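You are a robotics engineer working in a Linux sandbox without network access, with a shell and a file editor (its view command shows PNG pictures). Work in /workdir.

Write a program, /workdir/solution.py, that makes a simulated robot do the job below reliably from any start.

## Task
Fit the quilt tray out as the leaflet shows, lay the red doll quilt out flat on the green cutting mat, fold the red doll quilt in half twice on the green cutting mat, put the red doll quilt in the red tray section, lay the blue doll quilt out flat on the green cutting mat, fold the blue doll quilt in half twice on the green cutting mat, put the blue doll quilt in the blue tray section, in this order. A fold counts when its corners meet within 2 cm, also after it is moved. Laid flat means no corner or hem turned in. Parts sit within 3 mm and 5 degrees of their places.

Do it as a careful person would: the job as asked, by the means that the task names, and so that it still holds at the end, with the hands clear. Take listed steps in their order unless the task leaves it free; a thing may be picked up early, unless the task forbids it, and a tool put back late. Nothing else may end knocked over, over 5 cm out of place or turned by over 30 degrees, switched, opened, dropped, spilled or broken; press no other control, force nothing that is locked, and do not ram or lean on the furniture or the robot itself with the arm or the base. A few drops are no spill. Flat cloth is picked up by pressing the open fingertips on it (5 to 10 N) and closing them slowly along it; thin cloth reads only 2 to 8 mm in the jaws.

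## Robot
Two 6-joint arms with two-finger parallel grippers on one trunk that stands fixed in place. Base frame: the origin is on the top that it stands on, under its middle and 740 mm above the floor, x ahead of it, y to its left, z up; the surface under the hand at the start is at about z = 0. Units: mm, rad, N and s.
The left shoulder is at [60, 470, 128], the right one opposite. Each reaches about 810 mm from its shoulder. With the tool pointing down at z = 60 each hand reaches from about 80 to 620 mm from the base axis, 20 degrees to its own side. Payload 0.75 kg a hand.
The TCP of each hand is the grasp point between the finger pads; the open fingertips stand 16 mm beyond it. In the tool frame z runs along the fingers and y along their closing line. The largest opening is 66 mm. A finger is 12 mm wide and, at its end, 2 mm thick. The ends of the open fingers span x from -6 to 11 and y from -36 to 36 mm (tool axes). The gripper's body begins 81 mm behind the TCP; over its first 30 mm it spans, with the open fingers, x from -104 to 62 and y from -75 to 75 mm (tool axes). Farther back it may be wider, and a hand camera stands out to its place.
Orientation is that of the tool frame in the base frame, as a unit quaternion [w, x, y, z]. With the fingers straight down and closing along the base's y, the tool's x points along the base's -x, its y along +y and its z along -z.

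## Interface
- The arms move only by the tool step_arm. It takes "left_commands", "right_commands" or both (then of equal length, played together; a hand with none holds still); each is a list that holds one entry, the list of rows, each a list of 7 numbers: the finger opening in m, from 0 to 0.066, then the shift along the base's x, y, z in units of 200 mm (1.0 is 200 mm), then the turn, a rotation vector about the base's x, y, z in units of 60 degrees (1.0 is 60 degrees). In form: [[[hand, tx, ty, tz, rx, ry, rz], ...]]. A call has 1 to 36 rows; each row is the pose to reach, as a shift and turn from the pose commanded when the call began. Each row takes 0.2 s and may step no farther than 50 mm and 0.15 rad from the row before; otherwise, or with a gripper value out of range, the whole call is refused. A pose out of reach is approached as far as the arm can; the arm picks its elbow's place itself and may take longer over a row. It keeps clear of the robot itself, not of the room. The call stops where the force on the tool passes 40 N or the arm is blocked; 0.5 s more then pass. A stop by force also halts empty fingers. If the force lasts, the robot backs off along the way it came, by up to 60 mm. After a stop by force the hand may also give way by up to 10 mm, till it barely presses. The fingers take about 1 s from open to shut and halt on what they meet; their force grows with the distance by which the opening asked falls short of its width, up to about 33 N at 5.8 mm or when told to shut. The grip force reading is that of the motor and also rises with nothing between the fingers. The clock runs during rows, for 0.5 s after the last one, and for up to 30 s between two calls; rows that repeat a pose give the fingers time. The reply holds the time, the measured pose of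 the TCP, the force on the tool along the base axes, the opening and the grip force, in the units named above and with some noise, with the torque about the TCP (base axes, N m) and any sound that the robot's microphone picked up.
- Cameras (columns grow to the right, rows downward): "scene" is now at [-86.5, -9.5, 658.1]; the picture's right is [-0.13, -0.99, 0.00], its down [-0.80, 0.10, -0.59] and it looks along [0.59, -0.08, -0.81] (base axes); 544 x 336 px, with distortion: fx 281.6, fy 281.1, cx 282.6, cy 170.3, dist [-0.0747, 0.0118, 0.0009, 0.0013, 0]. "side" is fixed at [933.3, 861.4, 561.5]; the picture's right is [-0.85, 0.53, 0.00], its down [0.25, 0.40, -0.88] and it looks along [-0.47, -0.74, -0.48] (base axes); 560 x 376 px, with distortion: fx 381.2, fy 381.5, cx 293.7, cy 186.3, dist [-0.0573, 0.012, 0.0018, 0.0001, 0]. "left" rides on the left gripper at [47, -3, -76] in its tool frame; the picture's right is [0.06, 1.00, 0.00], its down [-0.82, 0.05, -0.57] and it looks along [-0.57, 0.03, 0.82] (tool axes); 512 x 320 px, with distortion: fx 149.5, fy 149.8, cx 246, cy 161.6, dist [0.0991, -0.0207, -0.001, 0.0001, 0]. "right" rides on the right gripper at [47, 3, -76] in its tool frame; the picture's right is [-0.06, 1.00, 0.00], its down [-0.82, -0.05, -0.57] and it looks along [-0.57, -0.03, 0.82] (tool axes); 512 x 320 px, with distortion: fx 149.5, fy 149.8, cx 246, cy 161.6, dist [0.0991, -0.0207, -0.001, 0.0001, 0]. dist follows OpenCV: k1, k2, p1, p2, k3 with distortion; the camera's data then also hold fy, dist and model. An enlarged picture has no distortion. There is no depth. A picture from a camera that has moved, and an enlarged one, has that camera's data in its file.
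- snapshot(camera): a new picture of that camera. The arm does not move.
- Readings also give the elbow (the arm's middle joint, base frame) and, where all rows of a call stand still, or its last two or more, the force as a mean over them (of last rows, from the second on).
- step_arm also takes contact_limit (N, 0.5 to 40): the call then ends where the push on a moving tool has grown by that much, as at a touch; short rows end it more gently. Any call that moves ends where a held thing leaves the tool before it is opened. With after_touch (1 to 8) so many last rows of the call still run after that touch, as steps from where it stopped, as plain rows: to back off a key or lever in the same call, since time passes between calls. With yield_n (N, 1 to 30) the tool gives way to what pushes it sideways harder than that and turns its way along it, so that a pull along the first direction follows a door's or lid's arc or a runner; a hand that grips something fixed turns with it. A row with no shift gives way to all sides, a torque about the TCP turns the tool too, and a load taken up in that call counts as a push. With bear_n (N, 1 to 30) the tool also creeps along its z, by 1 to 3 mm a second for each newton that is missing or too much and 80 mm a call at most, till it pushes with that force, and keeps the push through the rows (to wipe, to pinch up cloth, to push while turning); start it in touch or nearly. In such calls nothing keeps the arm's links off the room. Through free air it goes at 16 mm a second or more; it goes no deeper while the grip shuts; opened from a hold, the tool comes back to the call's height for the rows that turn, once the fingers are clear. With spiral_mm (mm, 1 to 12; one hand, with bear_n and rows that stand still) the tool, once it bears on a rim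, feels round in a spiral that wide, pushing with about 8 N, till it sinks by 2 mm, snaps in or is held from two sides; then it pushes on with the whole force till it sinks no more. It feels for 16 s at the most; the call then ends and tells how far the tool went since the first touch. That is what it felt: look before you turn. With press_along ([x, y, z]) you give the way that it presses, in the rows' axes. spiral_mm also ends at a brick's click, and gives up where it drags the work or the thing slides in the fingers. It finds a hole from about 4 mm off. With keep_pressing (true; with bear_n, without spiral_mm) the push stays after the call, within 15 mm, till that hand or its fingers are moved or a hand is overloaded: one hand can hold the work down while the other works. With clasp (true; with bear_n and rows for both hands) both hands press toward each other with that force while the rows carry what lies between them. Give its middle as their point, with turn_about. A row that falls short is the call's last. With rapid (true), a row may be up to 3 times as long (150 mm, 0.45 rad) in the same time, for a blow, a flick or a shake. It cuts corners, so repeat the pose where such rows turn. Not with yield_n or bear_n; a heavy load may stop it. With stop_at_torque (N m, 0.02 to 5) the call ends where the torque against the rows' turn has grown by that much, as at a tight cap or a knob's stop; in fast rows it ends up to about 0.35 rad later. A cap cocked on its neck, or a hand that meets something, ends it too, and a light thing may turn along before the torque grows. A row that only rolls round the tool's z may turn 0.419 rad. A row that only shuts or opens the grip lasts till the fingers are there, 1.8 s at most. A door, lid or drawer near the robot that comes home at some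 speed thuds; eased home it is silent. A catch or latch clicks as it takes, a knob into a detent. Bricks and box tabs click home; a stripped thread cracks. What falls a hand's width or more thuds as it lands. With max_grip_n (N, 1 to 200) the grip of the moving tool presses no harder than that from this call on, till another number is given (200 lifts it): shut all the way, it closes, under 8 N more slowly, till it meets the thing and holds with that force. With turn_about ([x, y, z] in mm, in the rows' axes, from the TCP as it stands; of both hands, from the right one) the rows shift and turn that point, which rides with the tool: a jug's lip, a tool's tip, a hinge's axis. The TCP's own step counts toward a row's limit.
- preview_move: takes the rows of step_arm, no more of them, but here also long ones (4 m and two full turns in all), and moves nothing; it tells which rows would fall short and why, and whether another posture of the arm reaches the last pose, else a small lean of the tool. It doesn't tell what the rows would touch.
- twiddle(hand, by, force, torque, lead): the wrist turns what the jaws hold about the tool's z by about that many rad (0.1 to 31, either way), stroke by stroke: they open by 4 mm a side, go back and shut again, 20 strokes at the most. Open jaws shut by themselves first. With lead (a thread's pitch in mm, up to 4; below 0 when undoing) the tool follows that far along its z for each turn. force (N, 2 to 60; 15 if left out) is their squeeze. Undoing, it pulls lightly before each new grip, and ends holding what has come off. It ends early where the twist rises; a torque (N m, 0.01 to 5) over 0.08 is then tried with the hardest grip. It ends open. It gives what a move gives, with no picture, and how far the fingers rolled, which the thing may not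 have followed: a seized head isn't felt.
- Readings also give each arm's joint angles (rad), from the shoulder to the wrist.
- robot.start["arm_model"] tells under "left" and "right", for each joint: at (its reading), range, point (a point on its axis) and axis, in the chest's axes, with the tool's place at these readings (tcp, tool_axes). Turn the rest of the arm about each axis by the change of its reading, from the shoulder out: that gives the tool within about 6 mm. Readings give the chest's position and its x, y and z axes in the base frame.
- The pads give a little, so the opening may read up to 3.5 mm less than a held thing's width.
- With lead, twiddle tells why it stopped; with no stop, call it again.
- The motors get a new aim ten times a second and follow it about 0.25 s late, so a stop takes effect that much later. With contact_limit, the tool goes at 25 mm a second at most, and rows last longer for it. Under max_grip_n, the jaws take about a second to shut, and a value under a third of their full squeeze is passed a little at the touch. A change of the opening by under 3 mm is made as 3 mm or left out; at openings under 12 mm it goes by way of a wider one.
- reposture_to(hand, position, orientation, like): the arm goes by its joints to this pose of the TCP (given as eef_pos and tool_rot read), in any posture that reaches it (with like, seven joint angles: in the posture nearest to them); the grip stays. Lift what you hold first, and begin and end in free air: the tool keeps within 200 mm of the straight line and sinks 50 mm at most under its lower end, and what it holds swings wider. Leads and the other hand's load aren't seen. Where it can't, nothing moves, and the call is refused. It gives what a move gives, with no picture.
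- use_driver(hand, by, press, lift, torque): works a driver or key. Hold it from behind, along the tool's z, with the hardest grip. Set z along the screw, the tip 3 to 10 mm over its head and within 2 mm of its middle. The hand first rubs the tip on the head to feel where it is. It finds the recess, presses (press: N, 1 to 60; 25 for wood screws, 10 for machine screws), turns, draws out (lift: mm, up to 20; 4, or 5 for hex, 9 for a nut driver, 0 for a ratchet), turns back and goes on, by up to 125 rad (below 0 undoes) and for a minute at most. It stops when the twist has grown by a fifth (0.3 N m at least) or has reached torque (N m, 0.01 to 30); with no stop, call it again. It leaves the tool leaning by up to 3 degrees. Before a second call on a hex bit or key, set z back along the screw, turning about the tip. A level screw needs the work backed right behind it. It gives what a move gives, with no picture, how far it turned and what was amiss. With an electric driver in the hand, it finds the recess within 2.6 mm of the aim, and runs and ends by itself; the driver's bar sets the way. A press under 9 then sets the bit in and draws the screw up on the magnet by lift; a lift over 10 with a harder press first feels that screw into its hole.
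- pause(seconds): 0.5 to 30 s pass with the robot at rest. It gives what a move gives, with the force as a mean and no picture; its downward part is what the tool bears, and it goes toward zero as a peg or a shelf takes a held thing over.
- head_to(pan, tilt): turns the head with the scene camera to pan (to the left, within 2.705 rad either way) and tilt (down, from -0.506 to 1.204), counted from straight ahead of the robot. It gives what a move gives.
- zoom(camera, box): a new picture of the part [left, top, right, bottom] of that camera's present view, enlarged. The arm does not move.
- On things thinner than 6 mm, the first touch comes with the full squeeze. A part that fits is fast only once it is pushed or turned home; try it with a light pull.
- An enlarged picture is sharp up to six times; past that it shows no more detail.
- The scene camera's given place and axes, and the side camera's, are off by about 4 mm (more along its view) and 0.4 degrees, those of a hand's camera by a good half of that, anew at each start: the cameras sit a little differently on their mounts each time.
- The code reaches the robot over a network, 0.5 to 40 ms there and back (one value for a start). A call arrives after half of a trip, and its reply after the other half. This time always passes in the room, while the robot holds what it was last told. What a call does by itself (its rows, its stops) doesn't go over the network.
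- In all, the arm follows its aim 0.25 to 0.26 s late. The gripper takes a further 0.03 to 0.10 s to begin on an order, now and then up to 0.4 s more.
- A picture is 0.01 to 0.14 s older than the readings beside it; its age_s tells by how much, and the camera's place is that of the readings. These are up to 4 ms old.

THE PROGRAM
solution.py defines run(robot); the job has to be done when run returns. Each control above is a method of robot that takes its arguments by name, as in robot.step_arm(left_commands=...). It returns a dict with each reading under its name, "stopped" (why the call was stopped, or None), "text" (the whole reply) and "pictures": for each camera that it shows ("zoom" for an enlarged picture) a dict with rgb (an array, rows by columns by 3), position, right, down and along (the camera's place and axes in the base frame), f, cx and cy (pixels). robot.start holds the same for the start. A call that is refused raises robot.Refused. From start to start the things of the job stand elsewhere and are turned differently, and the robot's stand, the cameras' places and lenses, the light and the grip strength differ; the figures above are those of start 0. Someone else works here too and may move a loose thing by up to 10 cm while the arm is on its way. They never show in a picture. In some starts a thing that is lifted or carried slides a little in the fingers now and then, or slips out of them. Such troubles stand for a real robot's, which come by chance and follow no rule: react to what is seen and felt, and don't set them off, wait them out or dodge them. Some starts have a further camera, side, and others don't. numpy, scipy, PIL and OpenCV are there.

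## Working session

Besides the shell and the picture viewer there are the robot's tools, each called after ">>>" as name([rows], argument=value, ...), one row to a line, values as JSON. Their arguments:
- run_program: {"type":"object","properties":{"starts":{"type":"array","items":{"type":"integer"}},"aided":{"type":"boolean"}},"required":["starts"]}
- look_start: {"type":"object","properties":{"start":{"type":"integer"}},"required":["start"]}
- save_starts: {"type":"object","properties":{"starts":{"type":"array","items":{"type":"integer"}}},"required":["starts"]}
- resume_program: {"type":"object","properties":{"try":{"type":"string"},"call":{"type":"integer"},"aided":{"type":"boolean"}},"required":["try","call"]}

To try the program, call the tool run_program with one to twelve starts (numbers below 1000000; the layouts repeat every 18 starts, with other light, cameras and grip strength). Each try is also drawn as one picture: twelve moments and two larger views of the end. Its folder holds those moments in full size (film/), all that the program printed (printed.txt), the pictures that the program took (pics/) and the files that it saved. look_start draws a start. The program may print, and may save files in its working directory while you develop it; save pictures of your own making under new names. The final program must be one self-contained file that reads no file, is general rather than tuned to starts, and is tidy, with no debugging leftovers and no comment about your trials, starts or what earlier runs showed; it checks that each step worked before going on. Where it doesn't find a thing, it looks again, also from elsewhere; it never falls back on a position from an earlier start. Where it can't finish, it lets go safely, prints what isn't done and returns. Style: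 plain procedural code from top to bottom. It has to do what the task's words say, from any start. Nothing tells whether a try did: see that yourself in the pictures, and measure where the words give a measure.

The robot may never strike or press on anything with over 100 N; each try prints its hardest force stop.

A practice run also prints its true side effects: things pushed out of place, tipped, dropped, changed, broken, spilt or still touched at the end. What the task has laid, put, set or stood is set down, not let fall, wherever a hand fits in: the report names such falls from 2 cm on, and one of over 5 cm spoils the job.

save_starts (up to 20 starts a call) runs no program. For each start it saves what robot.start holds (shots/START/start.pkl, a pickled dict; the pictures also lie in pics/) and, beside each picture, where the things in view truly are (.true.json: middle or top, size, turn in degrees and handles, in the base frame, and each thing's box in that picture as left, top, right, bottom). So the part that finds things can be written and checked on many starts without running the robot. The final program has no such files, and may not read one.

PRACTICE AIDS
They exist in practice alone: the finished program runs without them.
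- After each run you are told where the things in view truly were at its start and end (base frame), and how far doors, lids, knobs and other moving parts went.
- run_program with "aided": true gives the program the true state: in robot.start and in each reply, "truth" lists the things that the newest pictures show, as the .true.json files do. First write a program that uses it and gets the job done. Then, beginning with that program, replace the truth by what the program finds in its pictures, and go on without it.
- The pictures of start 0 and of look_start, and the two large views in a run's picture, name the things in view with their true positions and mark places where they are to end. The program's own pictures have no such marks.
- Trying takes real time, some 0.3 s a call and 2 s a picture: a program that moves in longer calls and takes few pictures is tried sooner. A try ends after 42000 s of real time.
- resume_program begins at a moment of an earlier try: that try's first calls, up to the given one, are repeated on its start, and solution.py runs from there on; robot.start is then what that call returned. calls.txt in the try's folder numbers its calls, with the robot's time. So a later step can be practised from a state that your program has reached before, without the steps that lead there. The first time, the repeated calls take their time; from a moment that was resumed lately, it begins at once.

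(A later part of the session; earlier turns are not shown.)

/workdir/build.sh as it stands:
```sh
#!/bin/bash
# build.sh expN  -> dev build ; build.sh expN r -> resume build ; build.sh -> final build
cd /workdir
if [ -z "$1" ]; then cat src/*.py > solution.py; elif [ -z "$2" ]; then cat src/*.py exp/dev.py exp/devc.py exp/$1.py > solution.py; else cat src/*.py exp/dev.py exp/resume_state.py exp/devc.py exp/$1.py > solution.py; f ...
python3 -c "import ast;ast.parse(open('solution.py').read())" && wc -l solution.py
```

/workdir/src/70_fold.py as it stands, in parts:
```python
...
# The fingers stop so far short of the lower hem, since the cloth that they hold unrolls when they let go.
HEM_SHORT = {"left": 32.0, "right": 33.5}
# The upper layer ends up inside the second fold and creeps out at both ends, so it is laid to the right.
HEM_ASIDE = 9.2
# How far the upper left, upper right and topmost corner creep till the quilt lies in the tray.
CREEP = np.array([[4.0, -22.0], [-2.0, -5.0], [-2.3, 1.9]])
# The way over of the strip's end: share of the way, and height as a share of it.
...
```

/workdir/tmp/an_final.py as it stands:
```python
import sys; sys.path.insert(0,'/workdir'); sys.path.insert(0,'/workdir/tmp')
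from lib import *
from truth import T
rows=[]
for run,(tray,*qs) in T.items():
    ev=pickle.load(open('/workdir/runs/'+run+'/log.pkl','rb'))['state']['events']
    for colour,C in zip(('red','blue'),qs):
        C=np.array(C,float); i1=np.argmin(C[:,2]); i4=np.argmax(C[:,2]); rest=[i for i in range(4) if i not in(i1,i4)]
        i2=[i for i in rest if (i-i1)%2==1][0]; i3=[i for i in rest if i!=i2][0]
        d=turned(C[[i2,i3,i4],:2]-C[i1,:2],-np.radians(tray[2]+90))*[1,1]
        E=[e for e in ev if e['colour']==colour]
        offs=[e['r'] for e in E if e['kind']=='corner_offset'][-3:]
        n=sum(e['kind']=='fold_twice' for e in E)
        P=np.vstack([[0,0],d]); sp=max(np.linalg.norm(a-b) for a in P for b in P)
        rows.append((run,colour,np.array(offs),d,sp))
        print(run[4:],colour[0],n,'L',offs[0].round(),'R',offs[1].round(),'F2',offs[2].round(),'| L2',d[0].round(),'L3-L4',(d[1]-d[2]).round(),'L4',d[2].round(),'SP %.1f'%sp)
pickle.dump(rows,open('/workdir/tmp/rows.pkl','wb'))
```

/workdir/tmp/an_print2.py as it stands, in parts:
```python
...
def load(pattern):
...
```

View /workdir/tmp/m.png

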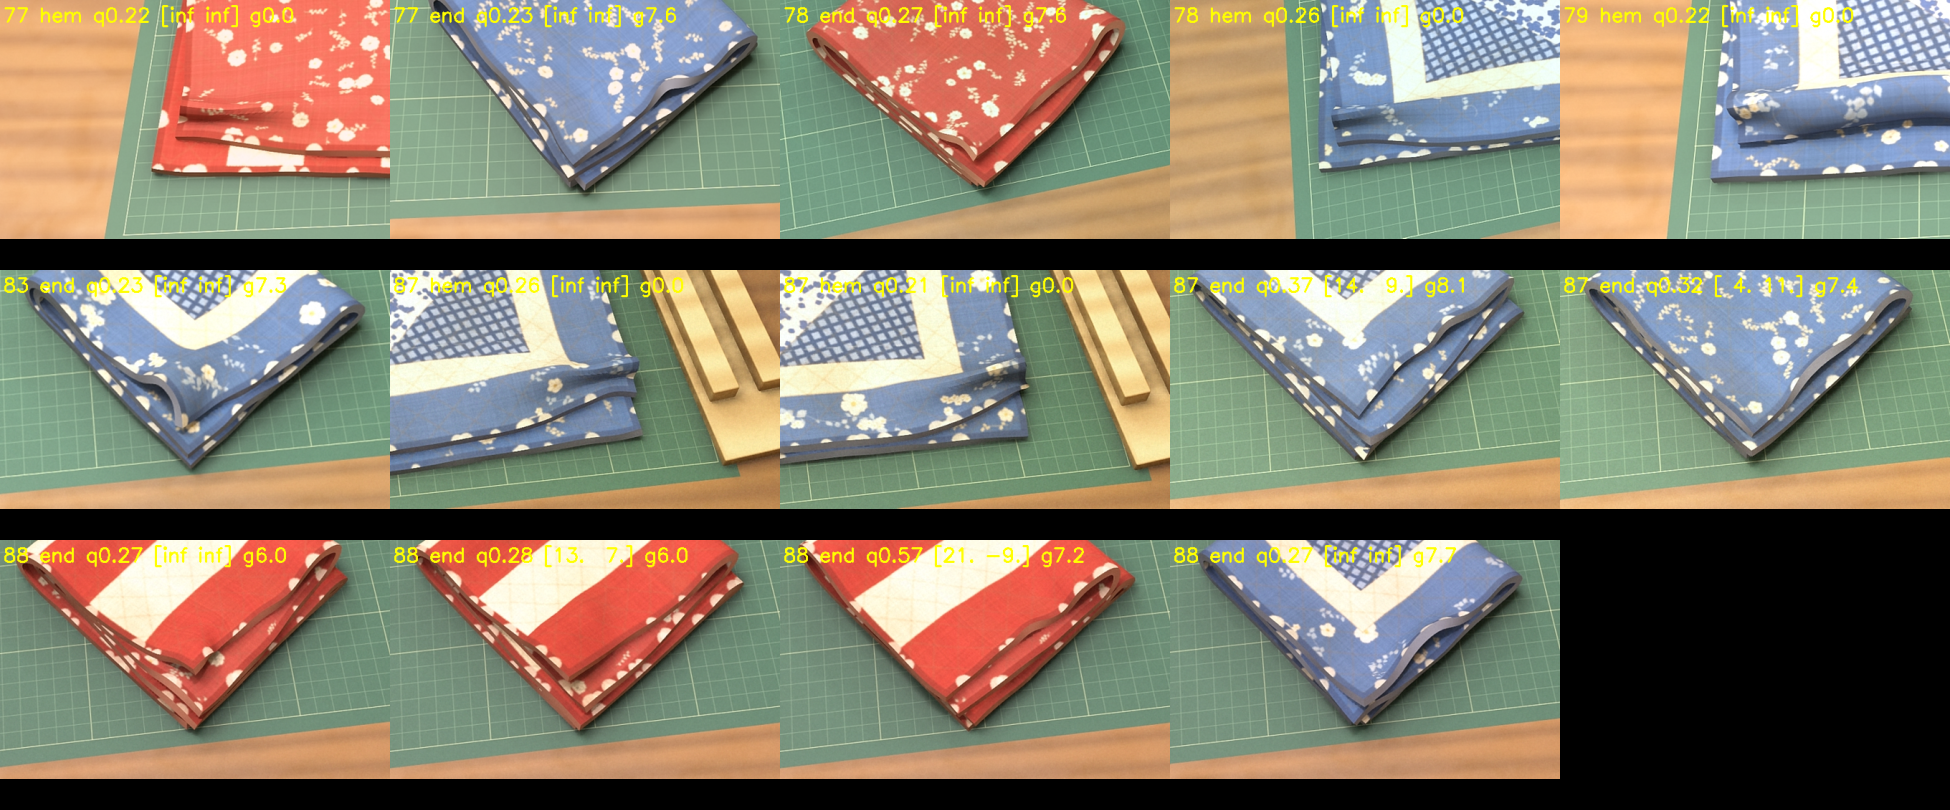

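```bash
cd /workdir && python3 tmp/an_final.py >/dev/null; python3 - <<'E'
import pickle,numpy as np
np.set_printoptions(precision=1,suppress=True,linewidth=200)
rows=pickle.load(open('tmp/rows.pkl','rb'))
for tag in ('062','063','06'):
    R=[r for r in rows if r[0].startswith(tag)]
    O=np.array([r[2] for r in R]); d=np.array([r[3] for r in R])
    Y=np.c_[d[:,0],d[:,1]-d[:,2],d[:,2]]; P=np.concatenate([O[:,1],O[:,0],0.75*O[:,2,::-1]],1)
    print(tag,len(R),'true',Y.mean(0),Y.std(0),'creep',(Y-P).mean(0),(Y-P).std(0),'spread',np.mean([r[4] for r in R]).round(1))
E
cat src/20_camera.py src/30_shapes.py
```

```text
062 24 true [ -1.9  -8.9   4.6 -11.3  -1.5   1.4] [4.2 3.9 5.  3.7 3.7 3.9] creep [ -2.6  -4.7   3.7 -22.1  -1.6   1.8] [3.5 3.3 2.6 3.  3.  2.9] spread 15.3
063 22 true [  1.1 -12.3  -0.7  -8.4   0.4  -1.9] [3.9 3.7 3.7 3.4 3.  4.2] creep [ -0.6  -7.5   2.9 -21.1  -1.1  -0.7] [3.6 2.8 2.1 3.3 2.4 3.3] spread 14.5
06 46 true [ -0.5 -10.5   2.   -9.9  -0.6  -0.2] [4.3 4.2 5.2 3.8 3.5 4.4] creep [ -1.6  -6.    3.3 -21.6  -1.4   0.6] [3.7 3.3 2.4 3.2 2.8 3.4] spread 14.9

# ---------------------------------------------------------------- cameras

def project(camera, points):
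    """The pixels at which points are seen."""
    offset = np.asarray(points, float) - camera["position"]
    depth = np.maximum(offset @ camera["along"], 1.0)
    x, y = offset @ camera["right"] / depth, offset @ camera["down"] / depth
    if "dist" in camera:
        k1, k2, p1, p2 = camera["dist"][:4]
        r = x * x + y * y
        scale = 1 + k1 * np.minimum(r, 3.5) + k2 * np.minimum(r, 3.5) ** 2
        x, y = (x * scale + 2 * p1 * x * y + p2 * (r + 2 * x * x),
                y * scale + 2 * p2 * x * y + p1 * (r + 2 * y * y))
    return np.stack([camera["f"] * x + camera["cx"], camera.get("fy", camera["f"]) * y + camera["cy"]], -1)


def rays(camera, pixels):
    lens = np.array([[camera["f"], 0, camera["cx"]], [0, camera.get("fy", camera["f"]), camera["cy"]], [0, 0, 1]])
    plain = cv2.undistortPointsIter(np.asarray(pixels, float).reshape(-1, 1, 2), lens,
                                    np.array(camera.get("dist", np.zeros(5))), None, None, (3, 30, 1e-6))[:, 0]
    return plain[:, :1] * camera["right"] + plain[:, 1:] * camera["down"] + camera["along"]


def on_plane(origin, directions, z=0.0):
    """Where rays from a point meet a level plane."""
    return (origin + directions * (z - origin[2]) / np.minimum(directions[:, 2:], -1e-3))[:, :2]


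def shifted(camera, twist, pivot):
    """A camera shifted and turned about a pivot."""
    rotation = spin(twist[3:])
    axes = {key: rotation @ camera[key] for key in ("right", "down", "along")}
    return {**camera, **axes, "position": pivot + twist[:3] + rotation @ (camera["position"] - pivot)}


def corrected(name, camera):
    """A camera's data with what is known of its error taken out."""
    camera = {**camera, "mat colour": state["mat colour"].get(name)}
    if name == "scene":
        return shifted(camera, state["scene error"], camera["position"])
    tip, axes = read_tool(name)
    return shifted(camera, error_terms(name, tip, axes) @ state["offsets"][name], tip)


def present_view(name):
    """The corrected data of a camera as it stands now."""
    camera, tip, axes = state["mounts"][name]
    if name != "scene":
        tip_now, axes_now = read_tool(name)
        camera = shifted(camera, np.r_[tip_now - tip, spin_between(axes, axes_now)], tip)
    return corrected(name, camera)


def snapshot(name):
    camera = call("snapshot", camera=name)["pictures"][name]
    state["mounts"][name] = (camera, *(read_tool(name) if name in HANDS else (None, None)))
    return corrected(name, camera)


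def turn_head(pan, tilt):
    call("head_to", pan=pan, tilt=min(tilt, 1.2))
    snapshot("scene")


def zoom(name, points):
    """An enlarged picture that takes in the points."""
    view = present_view(name)
    size = np.array(view["rgb"].shape[1::-1])
    pixels = project(view, points)
    low = np.clip(pixels.min(0), 0, size - 40)
    high = np.clip(pixels.max(0), low + 40, size)
    reply = call("zoom", camera=name, box=[int(value) for value in (*low, *high)])
    return corrected(name, reply["pictures"]["zoom"])


def from_above(camera, low, high, z=0.0, scale=1.0):
    """A level patch of the room as a map: rows run along x, columns along y."""
    grid = np.stack(np.meshgrid(np.arange(low[0], high[0], scale), np.arange(low[1], high[1], scale),
                                indexing="ij"), -1)
    pixels = project(camera, at_height(grid, z)).astype(np.float32)
    return cv2.remap(np.ascontiguousarray(camera["rgb"]), pixels[..., 0], pixels[..., 1], cv2.INTER_LINEAR)


def hue_mask(rgb, hues, least_saturation, least_value=50, blur=1.0):
    """The pixels whose hue (in degrees) lies in a range."""
    hsv = cv2.cvtColor(cv2.GaussianBlur(np.ascontiguousarray(rgb), (0, 0), blur), cv2.COLOR_RGB2HSV_FULL)
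    inside = (hsv[..., 0] * (360 / 256) - hues[0]) % 360 <= hues[1] - hues[0]
    return inside & (hsv[..., 1] >= least_saturation) & (hsv[..., 2] >= least_value)


def largest(mask):
    labels, count = ndimage.label(mask)
    if not count:
        return mask
    return labels == 1 + np.argmax(np.bincount(labels.ravel())[1:])


# ---------------------------------------------------------------- calibration on the mat's grid

def green(rgb):
    return hue_mask(rgb, (78, 182), 26, blur=1.5)


def tones(rgb):
    """How magenta, how warm and how bright pixels are, on a log scale."""
    return np.log(rgb + 10.0) @ np.array([[1, 1, 0], [-2, 0, 1], [1, -1, 0]])


def note_mat_colour(name, camera):
    state["mat colour"][name] = np.median(tones(camera["rgb"][largest(green(camera["rgb"]))]), 0)


def grid_marks(camera):
    """Pixels on the mat's bright lines, and the lines' normals there."""
    inside = ndimage.binary_erosion(largest(ndimage.binary_closing(green(camera["rgb"]), iterations=2)), iterations=4)
    light = np.log(camera["rgb"][..., :2].mean(2) + 10.0)
    du, dv, duu, dvv, duv = (ndimage.gaussian_filter(light, 1.3, order=order)
                             for order in ((0, 1), (1, 0), (0, 2), (2, 0), (1, 1)))
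    bend = (duu + dvv) / 2 - np.hypot((duu - dvv) / 2, duv)
    angle = 0.5 * np.arctan2(-2 * duv, dvv - duu)
    normal = np.stack([np.cos(angle), np.sin(angle)], -1)
    to_crest = -(du * normal[..., 0] + dv * normal[..., 1]) / np.minimum(bend, -1e-9)
    crest = inside & (abs(to_crest) < 0.55) & (bend < 0)
    if crest.sum() < 500:
        return np.zeros((0, 2)), np.zeros((0, 2))
    crest &= bend < np.percentile(bend[crest], 18)
    return np.argwhere(crest)[:, ::-1] + to_crest[crest, None] * normal[crest], normal[crest]


def on_mat(points):
    """Plane points in the mat's own axes."""
    return turned(points - state["mat"][:2], -state["mat"][2])


def fit_grid(camera, pivot):
    """The camera's error by the mat's grid, and its covariance; None where the grid doesn't fit."""
    pixels, normals = grid_marks(camera)
    if len(pixels) < 150:
        return None
    directions = rays(camera, pixels)

    def landing(directions, twist):
        origin = pivot + twist[:3] + spin(twist[3:]) @ (camera["position"] - pivot)
        return on_mat(on_plane(origin, directions @ spin(twist[3:]).T))

    still, index = np.zeros(6), np.arange(len(pixels))
    spots = landing(directions, still)
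    tangent = landing(rays(camera, pixels + normals[:, ::-1] * [-1, 1]), still) - spots
    axis = (abs(tangent[:, 0]) > abs(tangent[:, 1])).astype(int)
    per_pixel = abs(landing(rays(camera, pixels + normals), still) - spots)[index, axis].clip(0.3)
    prior = np.diag(np.array([8, 8, 8, 0.06, 0.06, 0.06]) ** -2.0)
    best = (0.25, None)
    for tilt in ((0, 0), (0.05, 0), (-0.05, 0), (0, 0.05), (0, -0.05)):
        twist = np.r_[0, 0, 0, tilt, 0]
        for width in (12, 8, 8, 5, 5, 3, 3, 2, 1, 1, 0.6, 0.6):
            across = landing(directions, twist)[index, axis]
            off = (across - np.clip(np.round(across / MAT_GRID), -3, 3) * MAT_GRID) / per_pixel
            slope = np.stack([(landing(directions, twist + nudge)[index, axis] - across) / per_pixel / 1e-4
                              for nudge in np.eye(6) * 1e-4], 1)
            weight = 0.1 / (width * (1 + (off / width) ** 2)) ** 2
            covariance = np.linalg.inv(slope.T @ (slope * weight[:, None]) + prior)
            twist = twist - covariance @ (slope.T @ (weight * off) + prior @ twist)
            twist[:2] = turned(wrap(turned(twist[:2], -state["mat"][2]), MAT_GRID), state["mat"][2])
        share = np.mean(abs(off) < 0.8) - 5 * np.mean(abs(landing(directions, twist)).max(1) > MAT_HALF + 5)
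        if share > best[0] + 0.02:
            best = (share, (twist, covariance))
    return best[1]


def square_around(middle, half, z=0.0):
    return at_height(middle[:2] + half * np.array([[-1, -1], [-1, 1], [1, 1], [1, -1]]), z)


def find_mat():
    """Finds the mat with the scene camera and corrects that camera by the grid."""
    state["scene error"] = np.zeros(6)
    camera = snapshot("scene")
    seen = largest(ndimage.binary_opening(green(camera["rgb"]), iterations=2))
    if seen.sum() < 2000:
        return False
    points = on_plane(camera["position"], rays(camera, np.argwhere(seen)[:, ::-1]))
    middle, size, angle = cv2.minAreaRect(points.astype(np.float32))
    if not 1.5 * MAT_HALF < min(size) <= max(size) < 2.3 * MAT_HALF:
        return False
    state["mat"] = np.r_[middle, wrap(np.radians(angle), np.pi / 2)]
    camera = zoom("scene", square_around(state["mat"], MAT_HALF + 20))
    pixels, _ = grid_marks(camera)
    if len(pixels) < 150:
        return False
    marks = on_plane(camera["position"], rays(camera, pixels)) - middle
    yaws = state["mat"][2] + np.linspace(-0.08, 0.08, 41)
    phases = np.array([np.exp(2j * np.pi * turned(marks, -yaw) / MAT_GRID).mean(0) for yaw in yaws])
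    best = np.argmax(abs(phases).sum(1))
    state["mat"] = np.r_[middle + turned(np.angle(phases[best]) * MAT_GRID / (2 * np.pi), yaws[best]), yaws[best]]
    fit = fit_grid(camera, camera["position"])
    if fit:
        state["scene error"] = fit[0]
        note_mat_colour("scene", camera)
    return fit is not None


def learn_offsets(hand):
    """Improves the hand's error model by one picture of the grid; tells whether that worked."""
    tip, axes = read_tool(hand)
    camera = snapshot(hand)
    fit = fit_grid(camera, true_tool(hand)[0])
    if fit is None:
        return False
    terms, doubt = error_terms(hand, tip, axes), state["doubt"][hand]
    spread = terms @ doubt @ terms.T + fit[1] + np.diag(np.array([0.4] * 3 + [0.002] * 3) ** 2)
    if fit[0] @ np.linalg.solve(spread, fit[0]) > 80:
        return False
    gain = doubt @ terms.T @ np.linalg.inv(spread)
    state["offsets"][hand] = state["offsets"][hand] + gain @ fit[0]
    state["doubt"][hand] = doubt - gain @ terms @ doubt
    note_mat_colour(hand, camera)
    return True


def finger_offset(pictures, camera, tip, axes):
    """How far the open fingertips lie from where their camera's data put them, in the tool's axes."""
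    light = np.sort([picture.max(2) for picture in pictures], 0)[-2]
    light = cv2.GaussianBlur(cv2.resize(light, None, fx=4, fy=4, interpolation=cv2.INTER_CUBIC), (0, 0), 2)
    sights = []
    for side in (-1, 1):
        near = project(camera, tip + axes @ [2, side * WIDE_OPEN / 2, 0]).astype(int) * 4
        u, v = np.meshgrid(np.arange(-70, 71) + near[0], np.arange(-70, 71) + near[1])
        dark = largest(light[v, u] < np.mean(np.percentile(light[v, u], (8, 55))))
        pixels = np.c_[u[dark], v[dark]]
        ends = [pixels[pixels @ way > (pixels @ way).max() - 1.5].mean(0)
                for way in ((-0.55 * side, -0.83), (-side, 0.08))]
        sight = rays(camera, (np.mean(ends, 0) - 1.5) / 4)[0] @ axes
        sights.append(sight / sight[2])
    depth = WIDE_OPEN / (sights[1][1] - sights[0][1])
    offset = (camera["position"] - tip) @ axes + depth * np.mean(sights, 0) - [FINGER_MIDDLE, 0, 0]
    return offset if np.linalg.norm(offset) < 14 else np.zeros(3)


def calibrate():
    """Ties the scene camera and both hands to the mat."""
    park()
    pan, tilt = state["readings"]["head pan, tilt"]
    for turn in ((0, 0), (0.3, 0), (-0.3, 0), (0, -0.2), (0, 0.2)):
        if any(turn):
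            turn_head(pan + turn[0], tilt + turn[1])
        if find_mat():
            break
    else:
        raise Unfinished("the cutting mat was not found")
    stations = ((-60, 120, 150, -0.5, 0), (-150, 130, 120, 0.4, 0), (-120, 40, 110, -0.3, 0.35),
                (20, 110, 110, -1.5, 0), (40, 90, 120, -0.8, 0.3), (-130, 100, 150, -1.3, 0))
    for hand in HANDS:
        good, pictures = 0, []
        for x, y, z, yaw, lean in stations:
            point = at_height(state["mat"][:2] + [x, y * SIDE[hand]], z)
            move({hand: reaching(hand, point, yaw * SIDE[hand], lean)}, rest=1)
            good += learn_offsets(hand)
            pictures.append(state["mounts"][hand][0]["rgb"])
        state["fingers"][hand] = finger_offset(pictures, *state["mounts"][hand])
        park([hand])
        if good < 2:
            raise Unfinished(f"the {hand} hand's camera could not see the mat's grid")


def begin(robot):
    start = robot.start
    state.clear()
    state.update(robot=robot, readings=dict(start),
                 opening={hand: WIDE_OPEN for hand in HANDS}, slack={hand: np.zeros(6) for hand in HANDS},
                 offsets={hand: np.zeros(18) for hand in HANDS}, doubt={hand: np.eye(18) for hand in HANDS})
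    state["mat colour"], state["fingers"] = {}, {hand: np.zeros(3) for hand in HANDS}
    state["mounts"] = {hand: (start["pictures"][hand], *read_tool(hand)) for hand in HANDS}


# ---------------------------------------------------------------- finding the rigid things
# A thing's frame is a 4 x 4 matrix with its origin under its middle and its first axis along it.

def frame_of(place, axes):
    frame = np.eye(4)
    frame[:3, :3], frame[:3, 3] = axes, place
    return frame


def upright(place, yaw):
    return frame_of(place, spin(yaw * UP))


def placed(frame, points):
    return np.asarray(points, float) @ frame[:3, :3].T + frame[:3, 3]


def twisted(frame, twist):
    """A frame shifted and turned in its own axes."""
    return frame @ frame_of(twist[:3], spin(twist[3:]))


def twist_between(before, after):
    step = np.linalg.inv(before) @ after
    return np.r_[step[:3, 3], spin_between(np.eye(3), step[:3, :3])]


def loop(points):
    return list(zip(points, points[1:] + points[:1]))


def rim(u, v, z):
    return loop([(-u, -v, z), (u, -v, z), (u, v, z), (-u, v, z)])


def prism(profile, depth):
    """The edges of a profile drawn out to both sides by a vector."""
    back, front = ([np.add(point, np.multiply(depth, side)) for point in profile] for side in (-1, 1))
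    return loop(back) + loop(front) + list(zip(back, front))


def shape_of(edges, boxes, tops, spacing):
    """A thing's points along its edges, its solid boxes and its level faces (z, box, colour, outlined)."""
    points, directions = [], []
    for start, end in np.array(edges, float):
        count = max(2, int(np.linalg.norm(end - start) / spacing))
        points += [start + (end - start) * (index + 1) / (count + 1) for index in range(count)]
        directions += [unit(end - start)] * count
    boxes = np.array(boxes, float).reshape(-1, 3, 2)
    return {"points": np.array(points), "directions": np.array(directions), "boxes": boxes, "tops": tops,
            "radius": float(np.hypot(*abs(boxes[:, :2]).max((0, 2))))}


def tray_shape():
    edges = rim(203, 106, 50) + rim(195, 98, 50) + rim(195, 98, FLOOR) + [((0, -92, FLOOR), (0, 92, FLOOR))] * 2
    walls = [(-203, 203, 98, 106, 0, 50), (-203, 203, -106, -98, 0, 50), (195, 203, -106, 106, 0, 50),
             (-203, -195, -106, 106, 0, 50), (-203, 203, -106, 106, 0, FLOOR)]
    tops = [(50, (-203, 203, -106, 106), None, True), (50, (-195, 195, -98, 98), None, True),
            (FLOOR, (-150, 0, -65, 65), "red", False), (FLOOR, (0, 150, -65, 65), "blue", False)]
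    return shape_of(edges, walls, tops, 5.0)


def divider_shape():
    teeth = [(-97, -81), (-39, -21), (21, 39), (81, 97)]
    crest = [point for low, high in teeth
             for point in ((low, 0, NOTCH), (low, 0, 56), (high, 0, 56), (high, 0, NOTCH))]
    boxes = [(-97, 97, -6, 6, 0, NOTCH)] + [(low, high, -6, 6, 0, 56) for low, high in teeth]
    tops = [(56, (low, high, -6, 6), "pale", True) for low, high in teeth]
    tops += [(NOTCH, (middle - 14, middle + 14, -6, 6), "pale", False) for middle in (-60, 0, 60)]
    return shape_of(prism([(-97, 0, 0), *crest[1:-1], (97, 0, 0)], (0, 6, 0)), boxes, tops, 2.5)


def block_shape(colour):
    profile = [(0, v, z) for v, z in ((-16, 0), (-7, 0), (-7, GROOVE), (7, GROOVE), (7, 0),
                                      (16, 0), (16, 32), (-16, 32))]
    boxes = [(-20, 20, -16, 16, GROOVE, 32), (-20, 20, 7, 16, 0, 32), (-20, 20, -16, -7, 0, 32)]
    return shape_of(prism(profile, (20, 0, 0)), boxes, [(32, (-20, 20, -16, 16), colour, True)], 1.5)


def likeness(camera, rgb, colour):
    """How well pixels match a colour, from 0 to 1; the mat serves as the white balance."""
    middle, spread = COLOURS[colour]
    return np.exp(-0.5 * (((tones(rgb) - camera["mat colour"] - middle) / spread) ** 2).sum(-1))


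def box_means(image, box, half, reach):
    """An image's mean over a box (in cells from its middle), for all shifts up to a reach."""
    sums, size = cv2.integral(image.astype(np.float32)), 2 * reach + 1
    top, bottom, left, right = np.round(box).astype(int) + half - reach + [0, 1, 0, 1]
    total = sum(sign * sums[row:row + size, column:column + size]
                for sign, row, column in ((1, bottom, right), (-1, top, right), (-1, bottom, left), (1, top, left)))
    return total / ((bottom - top) * (right - left))


def search(camera, shape, middle, reach, yaws, cell=1.5, allowed=None):
    """The score and frame of the best upright match of a thing's level faces round a place."""
    reach = int(reach / cell)
    half = reach + int(shape["radius"] / cell) + 3
    cells = np.stack(np.mgrid[-half:half + 1, -half:half + 1], -1) * cell
    shifts = cells[half - reach:half + reach + 1, half - reach:half + reach + 1]
    smooth = cv2.GaussianBlur(np.ascontiguousarray(camera["rgb"]), (0, 0), 0.8)
    best = (0.0, None)
    for yaw in yaws:
        frame, patches, outline, colour = upright(middle, yaw), {}, [], []
        for z, box, name, outlined in shape["tops"]:
            if z not in patches:
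                pixels = project(camera, placed(frame, at_height(cells, z))).astype(np.float32)
                patch = cv2.remap(smooth, pixels[..., 0], pixels[..., 1], cv2.INTER_LINEAR).astype(np.float32)
                slopes = [np.tanh(np.linalg.norm(slope, axis=-1) / 30) for slope in np.gradient(patch, axis=(0, 1))]
                patches[z] = {None: patch, "slopes": slopes}
            layers = patches[z]
            u0, u1, v0, v1 = np.array(box) / cell
            if outlined:
                outline += [box_means(layers["slopes"][0], (u, u, v0, v1), half, reach) for u in (u0, u1)]
                outline += [box_means(layers["slopes"][1], (u0, u1, v, v), half, reach) for v in (v0, v1)]
            if name:
                if name not in layers:
                    layers[name] = likeness(camera, layers[None], name)
                colour.append(box_means(layers[name], (u0 + 1, u1 - 1, v0 + 1, v1 - 1), half, reach))
        score = np.sqrt(np.clip(outline, 0, 1)).mean(0) ** 2 * np.mean(colour, 0)
        places = placed(frame, at_height(shifts, 0.0))
        if allowed:
            score = score * allowed(places)
        index = np.unravel_index(np.argmax(score), score.shape)
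        if score[index] > best[0]:
            best = (float(score[index]), upright(places[index], yaw))
    return best


def hidden(eye, points, shape, frame):
    """Which points a thing hides from an eye."""
    inverse = np.linalg.inv(frame)
    start = placed(inverse, points)
    way = placed(inverse, eye) - start
    limits = (shape["boxes"] + [0.3, -0.3] - start[:, None, :, None]) / (way[:, None, :, None] + 1e-9)
    enter, leave = limits.min(3).max(2), limits.max(3).min(2)
    return ((enter < leave) & (leave > 0) & (enter < 1)).any(1)


def edge_images(camera):
    """A picture's colour slopes, and where it doesn't show the dark robot."""
    if "slopes" not in camera:
        smooth = cv2.GaussianBlur(camera["rgb"].astype(np.float32), (0, 0), 1.0)
        camera["slopes"] = np.gradient(smooth, axis=(0, 1))[::-1]
        bright, chroma = smooth.max(2), np.ptp(smooth, axis=2)
        robot = ndimage.binary_opening((bright < 100) & (chroma < 28), iterations=2)
        camera["clear"] = ndimage.binary_erosion(~robot, iterations=5).astype(np.float32)
    return camera["slopes"], camera["clear"]


def sample(image, pixels):
    pixels = pixels.astype(np.float32)
    return cv2.remap(image, pixels[..., 0], pixels[..., 1], cv2.INTER_LINEAR)


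def edge_offsets(camera, shape, frame, others, reach):
    """For a thing's visible edge points: the distance to the edge in the picture, its
    strength, how that distance changes with the frame, and the size of a pixel there."""
    (slope_u, slope_v), clear = edge_images(camera)
    points = placed(frame, shape["points"])
    pixels = project(camera, points)
    depth = (points - camera["position"]) @ camera["along"]
    seen = (depth > 20) & (sample(clear, pixels[None])[0] > 0.9)
    for thing in ((shape, frame), *(other for other in others if other[0] is not shape)):
        seen &= ~hidden(camera["position"], points, *thing)
    if seen.sum() < 5:
        return np.zeros(0), np.zeros(0), np.zeros((0, 6)), np.zeros(0)
    own, pixels, size = shape["points"][seen], pixels[seen], depth[seen] / camera["f"]
    tangent = project(camera, placed(frame, own + shape["directions"][seen])) - pixels
    normal = tangent[:, ::-1] * [-1, 1] / np.linalg.norm(tangent, axis=1, keepdims=True).clip(1e-6)
    steps = np.linspace(-1, 1, 31) * np.clip(reach / size, 2.5, 30)[:, None]
    probes = pixels[:, None] + steps[..., None] * normal[:, None]
    across = sample(slope_u, probes) * normal[:, None, :1] + sample(slope_v, probes) * normal[:, None, 1:]
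    strength = np.linalg.norm(across, axis=2) * (sample(clear, probes) > 0.9)
    peak = (strength[:, 1:-1] >= strength[:, :-2]) & (strength[:, 1:-1] >= strength[:, 2:])
    choice = np.argmax(peak * np.sqrt(strength[:, 1:-1]) * np.exp(-np.linspace(-1, 1, 29) ** 2), 1)
    index = np.arange(len(own))
    change = np.stack([((project(camera, placed(twisted(frame, nudge), own)) - pixels) * normal).sum(1) / 1e-4
                       for nudge in np.eye(6) * 1e-4], 1)
    return steps[index, choice + 1], strength[index, choice + 1] * peak[index, choice], change, size


def fit_edges(camera, shape, frame, doubt, others=(), reach=4.0):
    """Refines a thing's frame by its edges; also gives the share of them that were found.

    doubt tells how far the frame may be off along and about its own axes.
    """
    first, prior = frame, np.diag(np.asarray(doubt, float) ** -2)
    for part in (1, 1, 0.7, 0.5, 0.35, 0.25, 0.25):
        off, strength, change, size = edge_offsets(camera, shape, frame, others, reach * part)
        if len(off) < 15:
            return first, 0.0
        width = np.maximum(0.4 * reach * part / size, 0.8)
        trust = strength ** 2 / (strength ** 2 + 10.0 ** 2)
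        weight = 0.3 * trust / (width ** 2 + off ** 2) / (1 + (off / width) ** 2)
        normal_matrix = change.T @ (change * weight[:, None]) + prior
        frame = twisted(frame, np.linalg.solve(
            normal_matrix, change.T @ (weight * off) - prior @ twist_between(first, frame)))
    return frame, float(np.mean(trust * (abs(off) < np.maximum(1.2, 0.4 / size))))


def best_fit(camera, shape, frame, guesses, doubt, others=(), reach=4.0, enough=0.62):
    """The best of the fits that begin at these twists from a frame, or the first whose share is enough."""
    best = (frame, 0.0)
    for guess in guesses:
        fit = fit_edges(camera, shape, twisted(frame, np.array(guess, float)), doubt, others, reach)
        best = fit if fit[1] > best[1] else best
        if best[1] > enough:
            break
    return best


def extent(shape, frame, margin=0.0):
    """The corners of a box round a thing."""
    low, high = shape["boxes"][:, :, 0].min(0) - margin, shape["boxes"][:, :, 1].max(0) + margin
    return placed(frame, [(u, v, z) for u in (low[0], high[0]) for v in (low[1], high[1])
                          for z in (low[2] + margin, high[2])])
```

```bash
cd /workdir && cat src/40_fit.py; ./build.sh; awk 'length>125{print FILENAME": "FNR": "length}' solution.py; python3 -m pyflakes solution.py 2>&1 | head; python3 - <<'E'
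import ast,re
s=open('/workdir/solution.py').read(); t=ast.parse(s)
names=[n.name for n in t.body if isinstance(n,(ast.FunctionDef,ast.ClassDef))]
for n in t.body:
    if isinstance(n,ast.Assign):
        for x in ast.walk(n.targets[0]):
            if isinstance(x,ast.Name): names.append(x.id)
used={}
for x in ast.walk(t):
    if isinstance(x,ast.Name) and isinstance(x.ctx,ast.Load): used[x.id]=used.get(x.id,0)+1
print('unused',[n for n in names if n not in used]); print('dups',[n for n in set(names) if names.count(n)>1])
for f in t.body:
    if isinstance(f,ast.FunctionDef):
        st={x.id for x in ast.walk(f) if isinstance(x,ast.Name) and isinstance(x.ctx,ast.Store)}|{a.arg for a in f.args.args}
        ld={x.id for x in ast.walk(f) if isinstance(x,ast.Name) and isinstance(x.ctx,ast.Load)}
        if st-ld-{'_'}: print(f.name,st-ld-{'_'})
keys=re.findall(r'state\["([^"]+)"\]',s); print({k:keys.count(k) for k in set(keys)})
E
```

```text
# ---------------------------------------------------------------- fitting out the tray

TRAY = tray_shape()
# width: between the fingers; tips: the fingertips' height on the part; lip: the height of the edges that enter first;
# entry: how high over its seat it is lined up; rim: how high it rests if it misses; tilt: its tilt as it enters;
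# short: how far beside its seat it waits while the hand's camera looks at that.
DIVIDER = {"name": "divider", "shape": divider_shape(), "width": 12, "tips": 20, "lip": 0, "entry": 58, "rim": 44,
           "tilt": 0.065, "short": 35, "yaw step": 0.04}
CEDAR = {"name": "cedar block", "shape": block_shape("cedar"), "width": 32, "tips": 9, "lip": GROOVE, "entry": 32,
         "rim": 12, "tilt": 0.24, "short": 0, "yaw step": 0.13}
LAVENDER = {**CEDAR, "name": "lavender block", "shape": block_shape("lavender")}
FITTER = "right"
CARRY_HEIGHT = 84.0
GOOD_FIT = 0.5


def yaw_of(frame):
    return bearing(frame[:, 0])


def tool_frame(hand):
    return frame_of(*true_tool(hand))


def facing_out(frame):
    """Of a part's two like ways round, the one that suits the wrist."""
    ahead = heading(outward(FITTER, frame[:3, 3]) + 0.3) @ frame[:2, 0] > 0
    return frame if ahead else twisted(frame, np.r_[0, 0, 0, np.pi * UP])


def seat_of(notch):
    """Where the divider (notch None) or the block on a notch (its offset along the divider) belongs."""
    slots = twisted(state["tray"], np.r_[FLOOR * UP, np.pi / 2 * UP])
    return slots if notch is None else twisted(slots @ state["play"], np.r_[notch, 0, NOTCH - GROOVE, 0, 0, 0])


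def fixed_things():
    return [(TRAY, state["tray"])] + [(part["shape"], seat_of(notch)) for part, notch in state["fitted"]]


def tray_view(points):
    """An enlarged scene picture, brought to agree with the hand's camera at the tray."""
    return shifted(zoom("scene", points), np.r_[state["scene shift"], 0, 0, 0], np.zeros(3))


def follow_tray(near, reach):
    """Looks for the tray round a frame and records where it is; tells whether it was found."""
    guesses = [(u, v, 0, 0, 0, 0) for u in (0, -7, 7) for v in (0, -7, 7)]
    doubt = [5, 5, 0.3, 0.001, 0.001, 0.03]
    frame, share = best_fit(tray_view(extent(TRAY, near, 25)), TRAY, near, guesses, doubt, enough=0.78)
    if share < 0.6:
        yaws = yaw_of(near) + np.linspace(-0.6, 0.6, 25)
        _, frame = search(snapshot("scene"), TRAY, at_height(near[:3, 3], 0), reach, yaws, cell=5)
        camera = tray_view(extent(TRAY, frame, 25))
        _, frame = search(camera, TRAY, frame[:3, 3], 24, yaw_of(frame) + np.linspace(-0.06, 0.06, 7), cell=2)
        frame, share = best_fit(camera, TRAY, frame, guesses, doubt, enough=0.78)
    if share > GOOD_FIT:
        state["tray"] = upright(at_height(frame[:3, 3], 0), yaw_of(frame))
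    return share > GOOD_FIT


def find_tray():
    near = state.get("tray", upright(at_height(state["mat"], 0), 0))
    for reach in (150 if "tray" in state else 480, 600):
        if follow_tray(near, reach):
            return
        park()
    raise Unfinished("the tray was not found")


def best_part(camera, part, middle, reach, yaws):
    """The nearest sound match of a part that isn't fitted yet, or None."""
    top = part["shape"]["boxes"][:, 2].max()
    tops = [placed(seat_of(notch), top * UP) for notch in (-60, 0, 60) if state["fitted"]]
    taken = [on_plane(camera["position"], np.array([point - camera["position"]]), middle[2] + top)[0] for point in tops]

    def allowed(places):
        free = np.ones(places.shape[:2], bool)
        for place in taken:
            free &= np.linalg.norm(places[..., :2] - place[:2], axis=-1) > 25
        return free

    for _ in range(2):
        score, frame = search(camera, part["shape"], middle, reach, yaws, allowed=allowed)
        if score < 0.1:
            break
        frame, share = fit_edges(camera, part["shape"], frame, [3, 3, 4, 0.01, 0.01, 0.08], fixed_things(), 3.0)
        if share > GOOD_FIT:
            return facing_out(frame)
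        taken.append(frame[:3, 3])
    return None


def find_part(part):
    """Looks for a part between the mat and the tray, then all over, then with the hand's camera."""
    between = at_height((state["mat"][:2] + state["tray"][:2, 3]) / 2, HOLDER_TOP)
    yaws = np.arange(0, np.pi, part["yaw step"])
    for reach in (200, 330):
        frame = best_part(zoom("scene", square_around(between, reach)), part, between, reach, yaws)
        if frame is not None:
            return frame
        park()
    for shift in ((-110, 0, 0), (90, 0, 0), (-110, -170, 0), (90, -170, 0)):
        spot = between + shift
        move({FITTER: reaching(FITTER, spot + (-40, 0, 150), 0.0)}, rest=1)
        frame = best_part(snapshot(FITTER), part, spot, 140, yaws)
        if frame is not None:
            return frame
    raise Unfinished(f"the {part['name']} was not found")


def grasp_pose(part, frame):
    tip = frame[:3, 3] + part["tips"] * UP
    yaw = outward(FITTER, tip) + wrap(yaw_of(frame) - outward(FITTER, tip))
    return reaching(FITTER, tip, yaw, level=True, reach=585)


def holds(part):
    return part["width"] - 4.5 < gap(FITTER) < part["width"] + 2.5


def travel(goal, height):
    """Takes the fitting hand to a pose by way of a safe height."""
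    now = where(FITTER)
    return move({FITTER: [raised(now, max(height - now[2], 0)), raised(goal, max(height - goal[2], 0)), goal]}, rest=1)


def take(part, frame):
    """Picks a part up; gives its frame in the tool's, or None where that failed."""
    shape, state["opening"][FITTER] = part["shape"], part["width"] + 18
    over = shape["boxes"][:, 2].max() - part["tips"] + 14
    travel(raised(grasp_pose(part, frame), over), CARRY_HEIGHT + 15)
    guesses = [(u, v, z, 0, 0, 0) for z in (0, -HOLDER_TOP) for u in (0, -6, 6) for v in (0, -6, 6)]
    frame, share = best_fit(zoom(FITTER, extent(shape, frame, 25)), shape, frame, guesses,
                            [4, 4, 1.5, 0.01, 0.01, 0.08], fixed_things(), 5.0)
    if share < 0.35:
        return None
    goal = grasp_pose(part, frame)
    settle({FITTER: raised(goal, over - 6)}, within=1.2, tries=2)
    if move({FITTER: goal}, step=6, rest=1):
        return None
    grip([FITTER], 0.0, rows=2)
    if not holds(part):
        grip([FITTER], part["width"] + 18)
        return None
    held = np.linalg.inv(tool_frame(FITTER)) @ frame
    pitch = np.arctan2(held[2, 0], -held[0, 0])
    return frame_of(held[:3, 3] * [1, 0, 1], spin([0, pitch, 0]) @ FINGERS_DOWN)


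def carrying(held, frame):
    """The hand's pose that puts the held part at a frame."""
    tool = frame @ np.linalg.inv(held)
    return pose_of(FITTER, tool[:3, 3], tool[:3, :3])


def seat_view(notch, in_hand):
    """Follows the tray and a divider in it; gives a scene picture of the seat, or None."""
    if not follow_tray(state["tray"], 150):
        return None
    scene = tray_view(extent(DIVIDER["shape"], seat_of(None), 30) + [[0, 0, 0], [0, 0, 40]] * 4)
    if notch is not None:
        frame, share = fit_edges(scene, DIVIDER["shape"], seat_of(None), [0.7, 0.7, 0.1, 0.02, 0.001, 0.005],
                                 fixed_things() + in_hand, 2.5)
        if share > 0.35:
            state["play"] = np.linalg.inv(seat_of(None)) @ frame
    return scene


def seat_error(notch, in_hand):
    """How far to the side the hand's camera sees a seat from where the scene camera puts it.

    The divider's seat shows by the line between the sections, unless the divider itself is over it.
    """
    sideways, shifts = state["tray"][:3, 0], (0, -3, 3, -6, 6)
    if notch is not None:
        shape, frame, guesses = DIVIDER["shape"], seat_of(None) @ state["play"], np.outer(shifts, np.eye(6)[1])
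    elif abs((where(FITTER)[:3] - seat_of(None)[:3, 3]) @ sideways) > 25:
        shape, frame, guesses = TRAY, state["tray"], np.outer(shifts, np.eye(6)[0])
    else:
        return np.zeros(3)
    seen, share = best_fit(snapshot(FITTER), shape, frame, guesses, [2, 2, 2, 0.003, 0.003, 0.005],
                           fixed_things() + in_hand, 2.5)
    return sideways * (sideways @ (seen - frame)[:3, 3]) * (share > 0.35)


def part_in_hand(part, notch, held):
    """Measures a seat and how the part over it sits in the fingers; None where that isn't seen.

    The hand's camera tells the side; the scene camera then tells the way along the seat and the height.
    """
    tool = tool_frame(FITTER)
    scene = seat_view(notch, [(part["shape"], tool @ held)])
    if scene is None:
        return None
    error = seat_error(notch, [(part["shape"], tool @ held)])
    state["scene shift"] += error
    state["tray"][:3, 3] += error
    guesses = [(u, 0, z, 0, pitch, 0) for pitch in (0, -0.1, 0.1, -0.22, 0.22, -0.35, 0.35)
               for z in (0, -5, -10, 5) for u in (0, -5, 5)]
    frame, share = best_fit(shifted(scene, np.r_[error, 0, 0, 0], np.zeros(3)), part["shape"], tool @ held, guesses,
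                            [4, 0.01, 4, 1e-4, 0.08, 1e-4], fixed_things(), 3.0)
    return np.linalg.inv(tool) @ frame if share > 0.42 else None


def entering(part, notch, held, along, aside, height, tilt):
    """The hand's pose that holds a part over its seat, with its right end lower by a share of its tilt."""
    seat = seat_of(notch)
    rightward = -np.sign(seat[1, 0])
    lip = frame_of([along * rightward, aside, height + part["lip"]], spin([0, tilt * part["tilt"] * rightward, 0]))
    return carrying(held, seat @ lip @ frame_of(-part["lip"] * UP, np.eye(3)))


def line_up(part, notch, held, aside):
    """Brings the held part exactly over its seat; gives its frame in the tool's, or None if it isn't seen there."""
    goal, far = entering(part, notch, held, -3, aside, part["entry"], 1), True
    for round_number in range(5):
        if far:
            travel(raised(goal, 6) - np.r_[part["short"] * state["tray"][:3, 0], 0, 0, 0], CARRY_HEIGHT + part["tips"])
        held = part_in_hand(part, notch, held) if holds(part) else None
        if held is None:
            return None
        goal = entering(part, notch, held, -3, aside, part["entry"], 1)
        far = miss(FITTER, goal) > part["short"] + 18
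        if round_number and miss(FITTER, goal) < 1.0:
            break
        if not far:
            settle({FITTER: goal}, within=0.6)
    return None if far else held


def push_home(part, notch, held, aside):
    """Dips one end of the held part into its seat, slides it against the side, levels it and lowers it.

    Tells whether it got down to the seat.
    """
    rim, seated = part["rim"], entering(part, notch, held, 0, aside, 0, 0)[2]
    way = [entering(part, notch, held, along, aside, height, tilt)
           for along, height, tilt in ((-3, rim, 1), (3.5, rim - 1, 1), (3.5, rim - 8, 0), (1, rim - 9, 0))]
    if not move({FITTER: way}, step=1.5, contact_limit=18):
        for _ in range(3):
            move({FITTER: raised(where(FITTER), seated - 2 - where(FITTER)[2])}, step=2.5, contact_limit=7)
            if where(FITTER)[2] < seated + 3 and holds(part):
                hold_still([FITTER], rows=3, bear_n=8)
                return True
    move({FITTER: raised(where(FITTER), seated + part["entry"] - where(FITTER)[2])}, step=4, rest=1)
    return False


def set_down(part, held):
    """Stands the held part on the mat, where it can be taken afresh; gives its frame."""
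    frame = upright(at_height(state["mat"][:2] + [-40, -95], 0), yaw_of(tool_frame(FITTER) @ held))
    goal = carrying(held, frame)
    travel(raised(goal, 18), CARRY_HEIGHT + part["tips"])
    move({FITTER: raised(goal, -2)}, step=3, contact_limit=6)
    hold_still([FITTER], rows=8, bear_n=8, press_along=DOWN)
    let_go_of(part)
    return frame


def let_go_of(part):
    grip([FITTER], part["width"] + 22)
    now = where(FITTER)
    move({FITTER: raised(now, max(CARRY_HEIGHT + 20 - now[2], 0))}, step=15, rest=1)


def part_at_seat(part, notch):
    """The frame of a part that is at or near its seat, or None; and whether it sits right."""
    scene, seat = seat_view(notch, []), seat_of(notch)
    if scene is None:
        return None, False
    guesses = [(along, 0, lift, 0, pitch, 0)
               for along, lift, pitch in ((0, 0, 0), (0, 5, 0), (0, 10, 0), (4, 6, -0.28), (-4, 6, 0.28))]
    frame, share = best_fit(scene, part["shape"], seat, guesses, [3, 0.7, 3, 0.02, 0.05, 0.02], fixed_things(), 3.0)
    off = twist_between(seat, frame)
    sits = abs(off[:3]).max() < 3.3 and np.linalg.norm(off[3:]) < 0.08
    return (frame, sits) if share > 0.35 else (None, False)


def insert(part, notch, held):
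    """Brings the held part into its seat, else sets it down; gives its frame where it was set down."""
    for aside in (0, 1.2, -1.2):
        measured = line_up(part, notch, held, aside)
        if measured is None:
            break
        held = measured
        if push_home(part, notch, held, aside):
            return None
    return set_down(part, held) if holds(part) else None


def fit_part(part, notch):
    frame = None
    for _ in range(6):
        held = take(part, find_part(part) if frame is None else frame)
        if held is None:
            frame = None
            park()
            continue
        frame = insert(part, notch, held)
        if frame is None:
            let_go_of(part)
            frame, sits = part_at_seat(part, notch)
            if sits:
                state["fitted"].append((part, notch))
                return
    raise Unfinished(f"the {part['name']} could not be fitted")


def fit_out_tray():
    state["fitted"], state["play"], state["scene shift"] = [], np.eye(4), np.zeros(3)
    find_tray()
    for part, notch in ((DIVIDER, None), (CEDAR, 60.0), (CEDAR, -60.0), (LAVENDER, 0.0)):
        fit_part(part, notch)
    park()

1997 solution.py
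solution.py: 1431: 127
python3.13: No module named pyflakes
unused ['run']
dups []
{'scene error': 3, 'opening': 12, 'last look': 5, 'slack': 2, 'play': 4, 'backdrop': 2, 'let go at': 3, 'tried': 3, 'offsets': 4, 'mounts': 5, 'fitted': 4, 'mat colour': 3, 'fingers': 3, 'readings': 9, 'robot': 1, 'mat': 23, 'landed': 2, 'scene shift': 3, 'doubt': 2, 'fixtures': 3, 'tray': 14}
```

```bash
cd /workdir && python3 - <<'E'
p='src/70_fold.py'; s=open(p).read()
s=s.replace('[[4.0, -22.0], [-2.0, -5.0], [-2.3, 1.9]]','[[3.3, -21.6], [-1.6, -6.0], [-1.4, 0.6]]').replace('HEM_ASIDE = 9.2','HEM_ASIDE = 8.6').replace('{"left": 32.0, "right": 33.5}','{"left": 32.5, "right": 33.0}')
open(p,'w').write(s)
E
./build.sh; awk 'length>120{print FNR": "length": "$0}' solution.py
```

```text
1997 solution.py
1321: 123:     commands = {hand + "_commands": [[[width / 1000, *row[1:]] for width, row in zip(openings[1:], rows_along(hand, way))]]
1431: 127:         return reaching(hand, at_height(pivot + turned(points[hand] - middle, share * turn), z), yaw + share * turn, reach=578)
1489: 123:     way += [(far + share * (near - far), z) for share, z in ((0.63, 0.72 * drop), (0.85, 0.4 * drop), (0.96, 30), (1, 12))]
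1617: 125:     lifted = [reaching("right", at_height(where("right"), z), where("right")[3], lean) for z, lean in ((200, 0), (390, 0.5))]
1754: 124:     ends = [end + (inset - HEM_ASIDE) * leftward + HEM_SHORT[hand] * away for hand, end, inset in zip(HANDS, lower, insets)]
1851: 122:     prints = [corner_print(corners[3], np.array([away, -leftward])), corner_print(corners[0], np.array([away, leftward]))]
1882: 124:     return np.r_[tip + opening / 2 * np.r_[inward * np.cos(lean), np.sin(lean)], bearing(inward) - np.pi / 2, inward * lean]
1914: 122:     """Lifts the clamped quilt and draws it into its section with its layers taut; tells whether it was set down there."""
```

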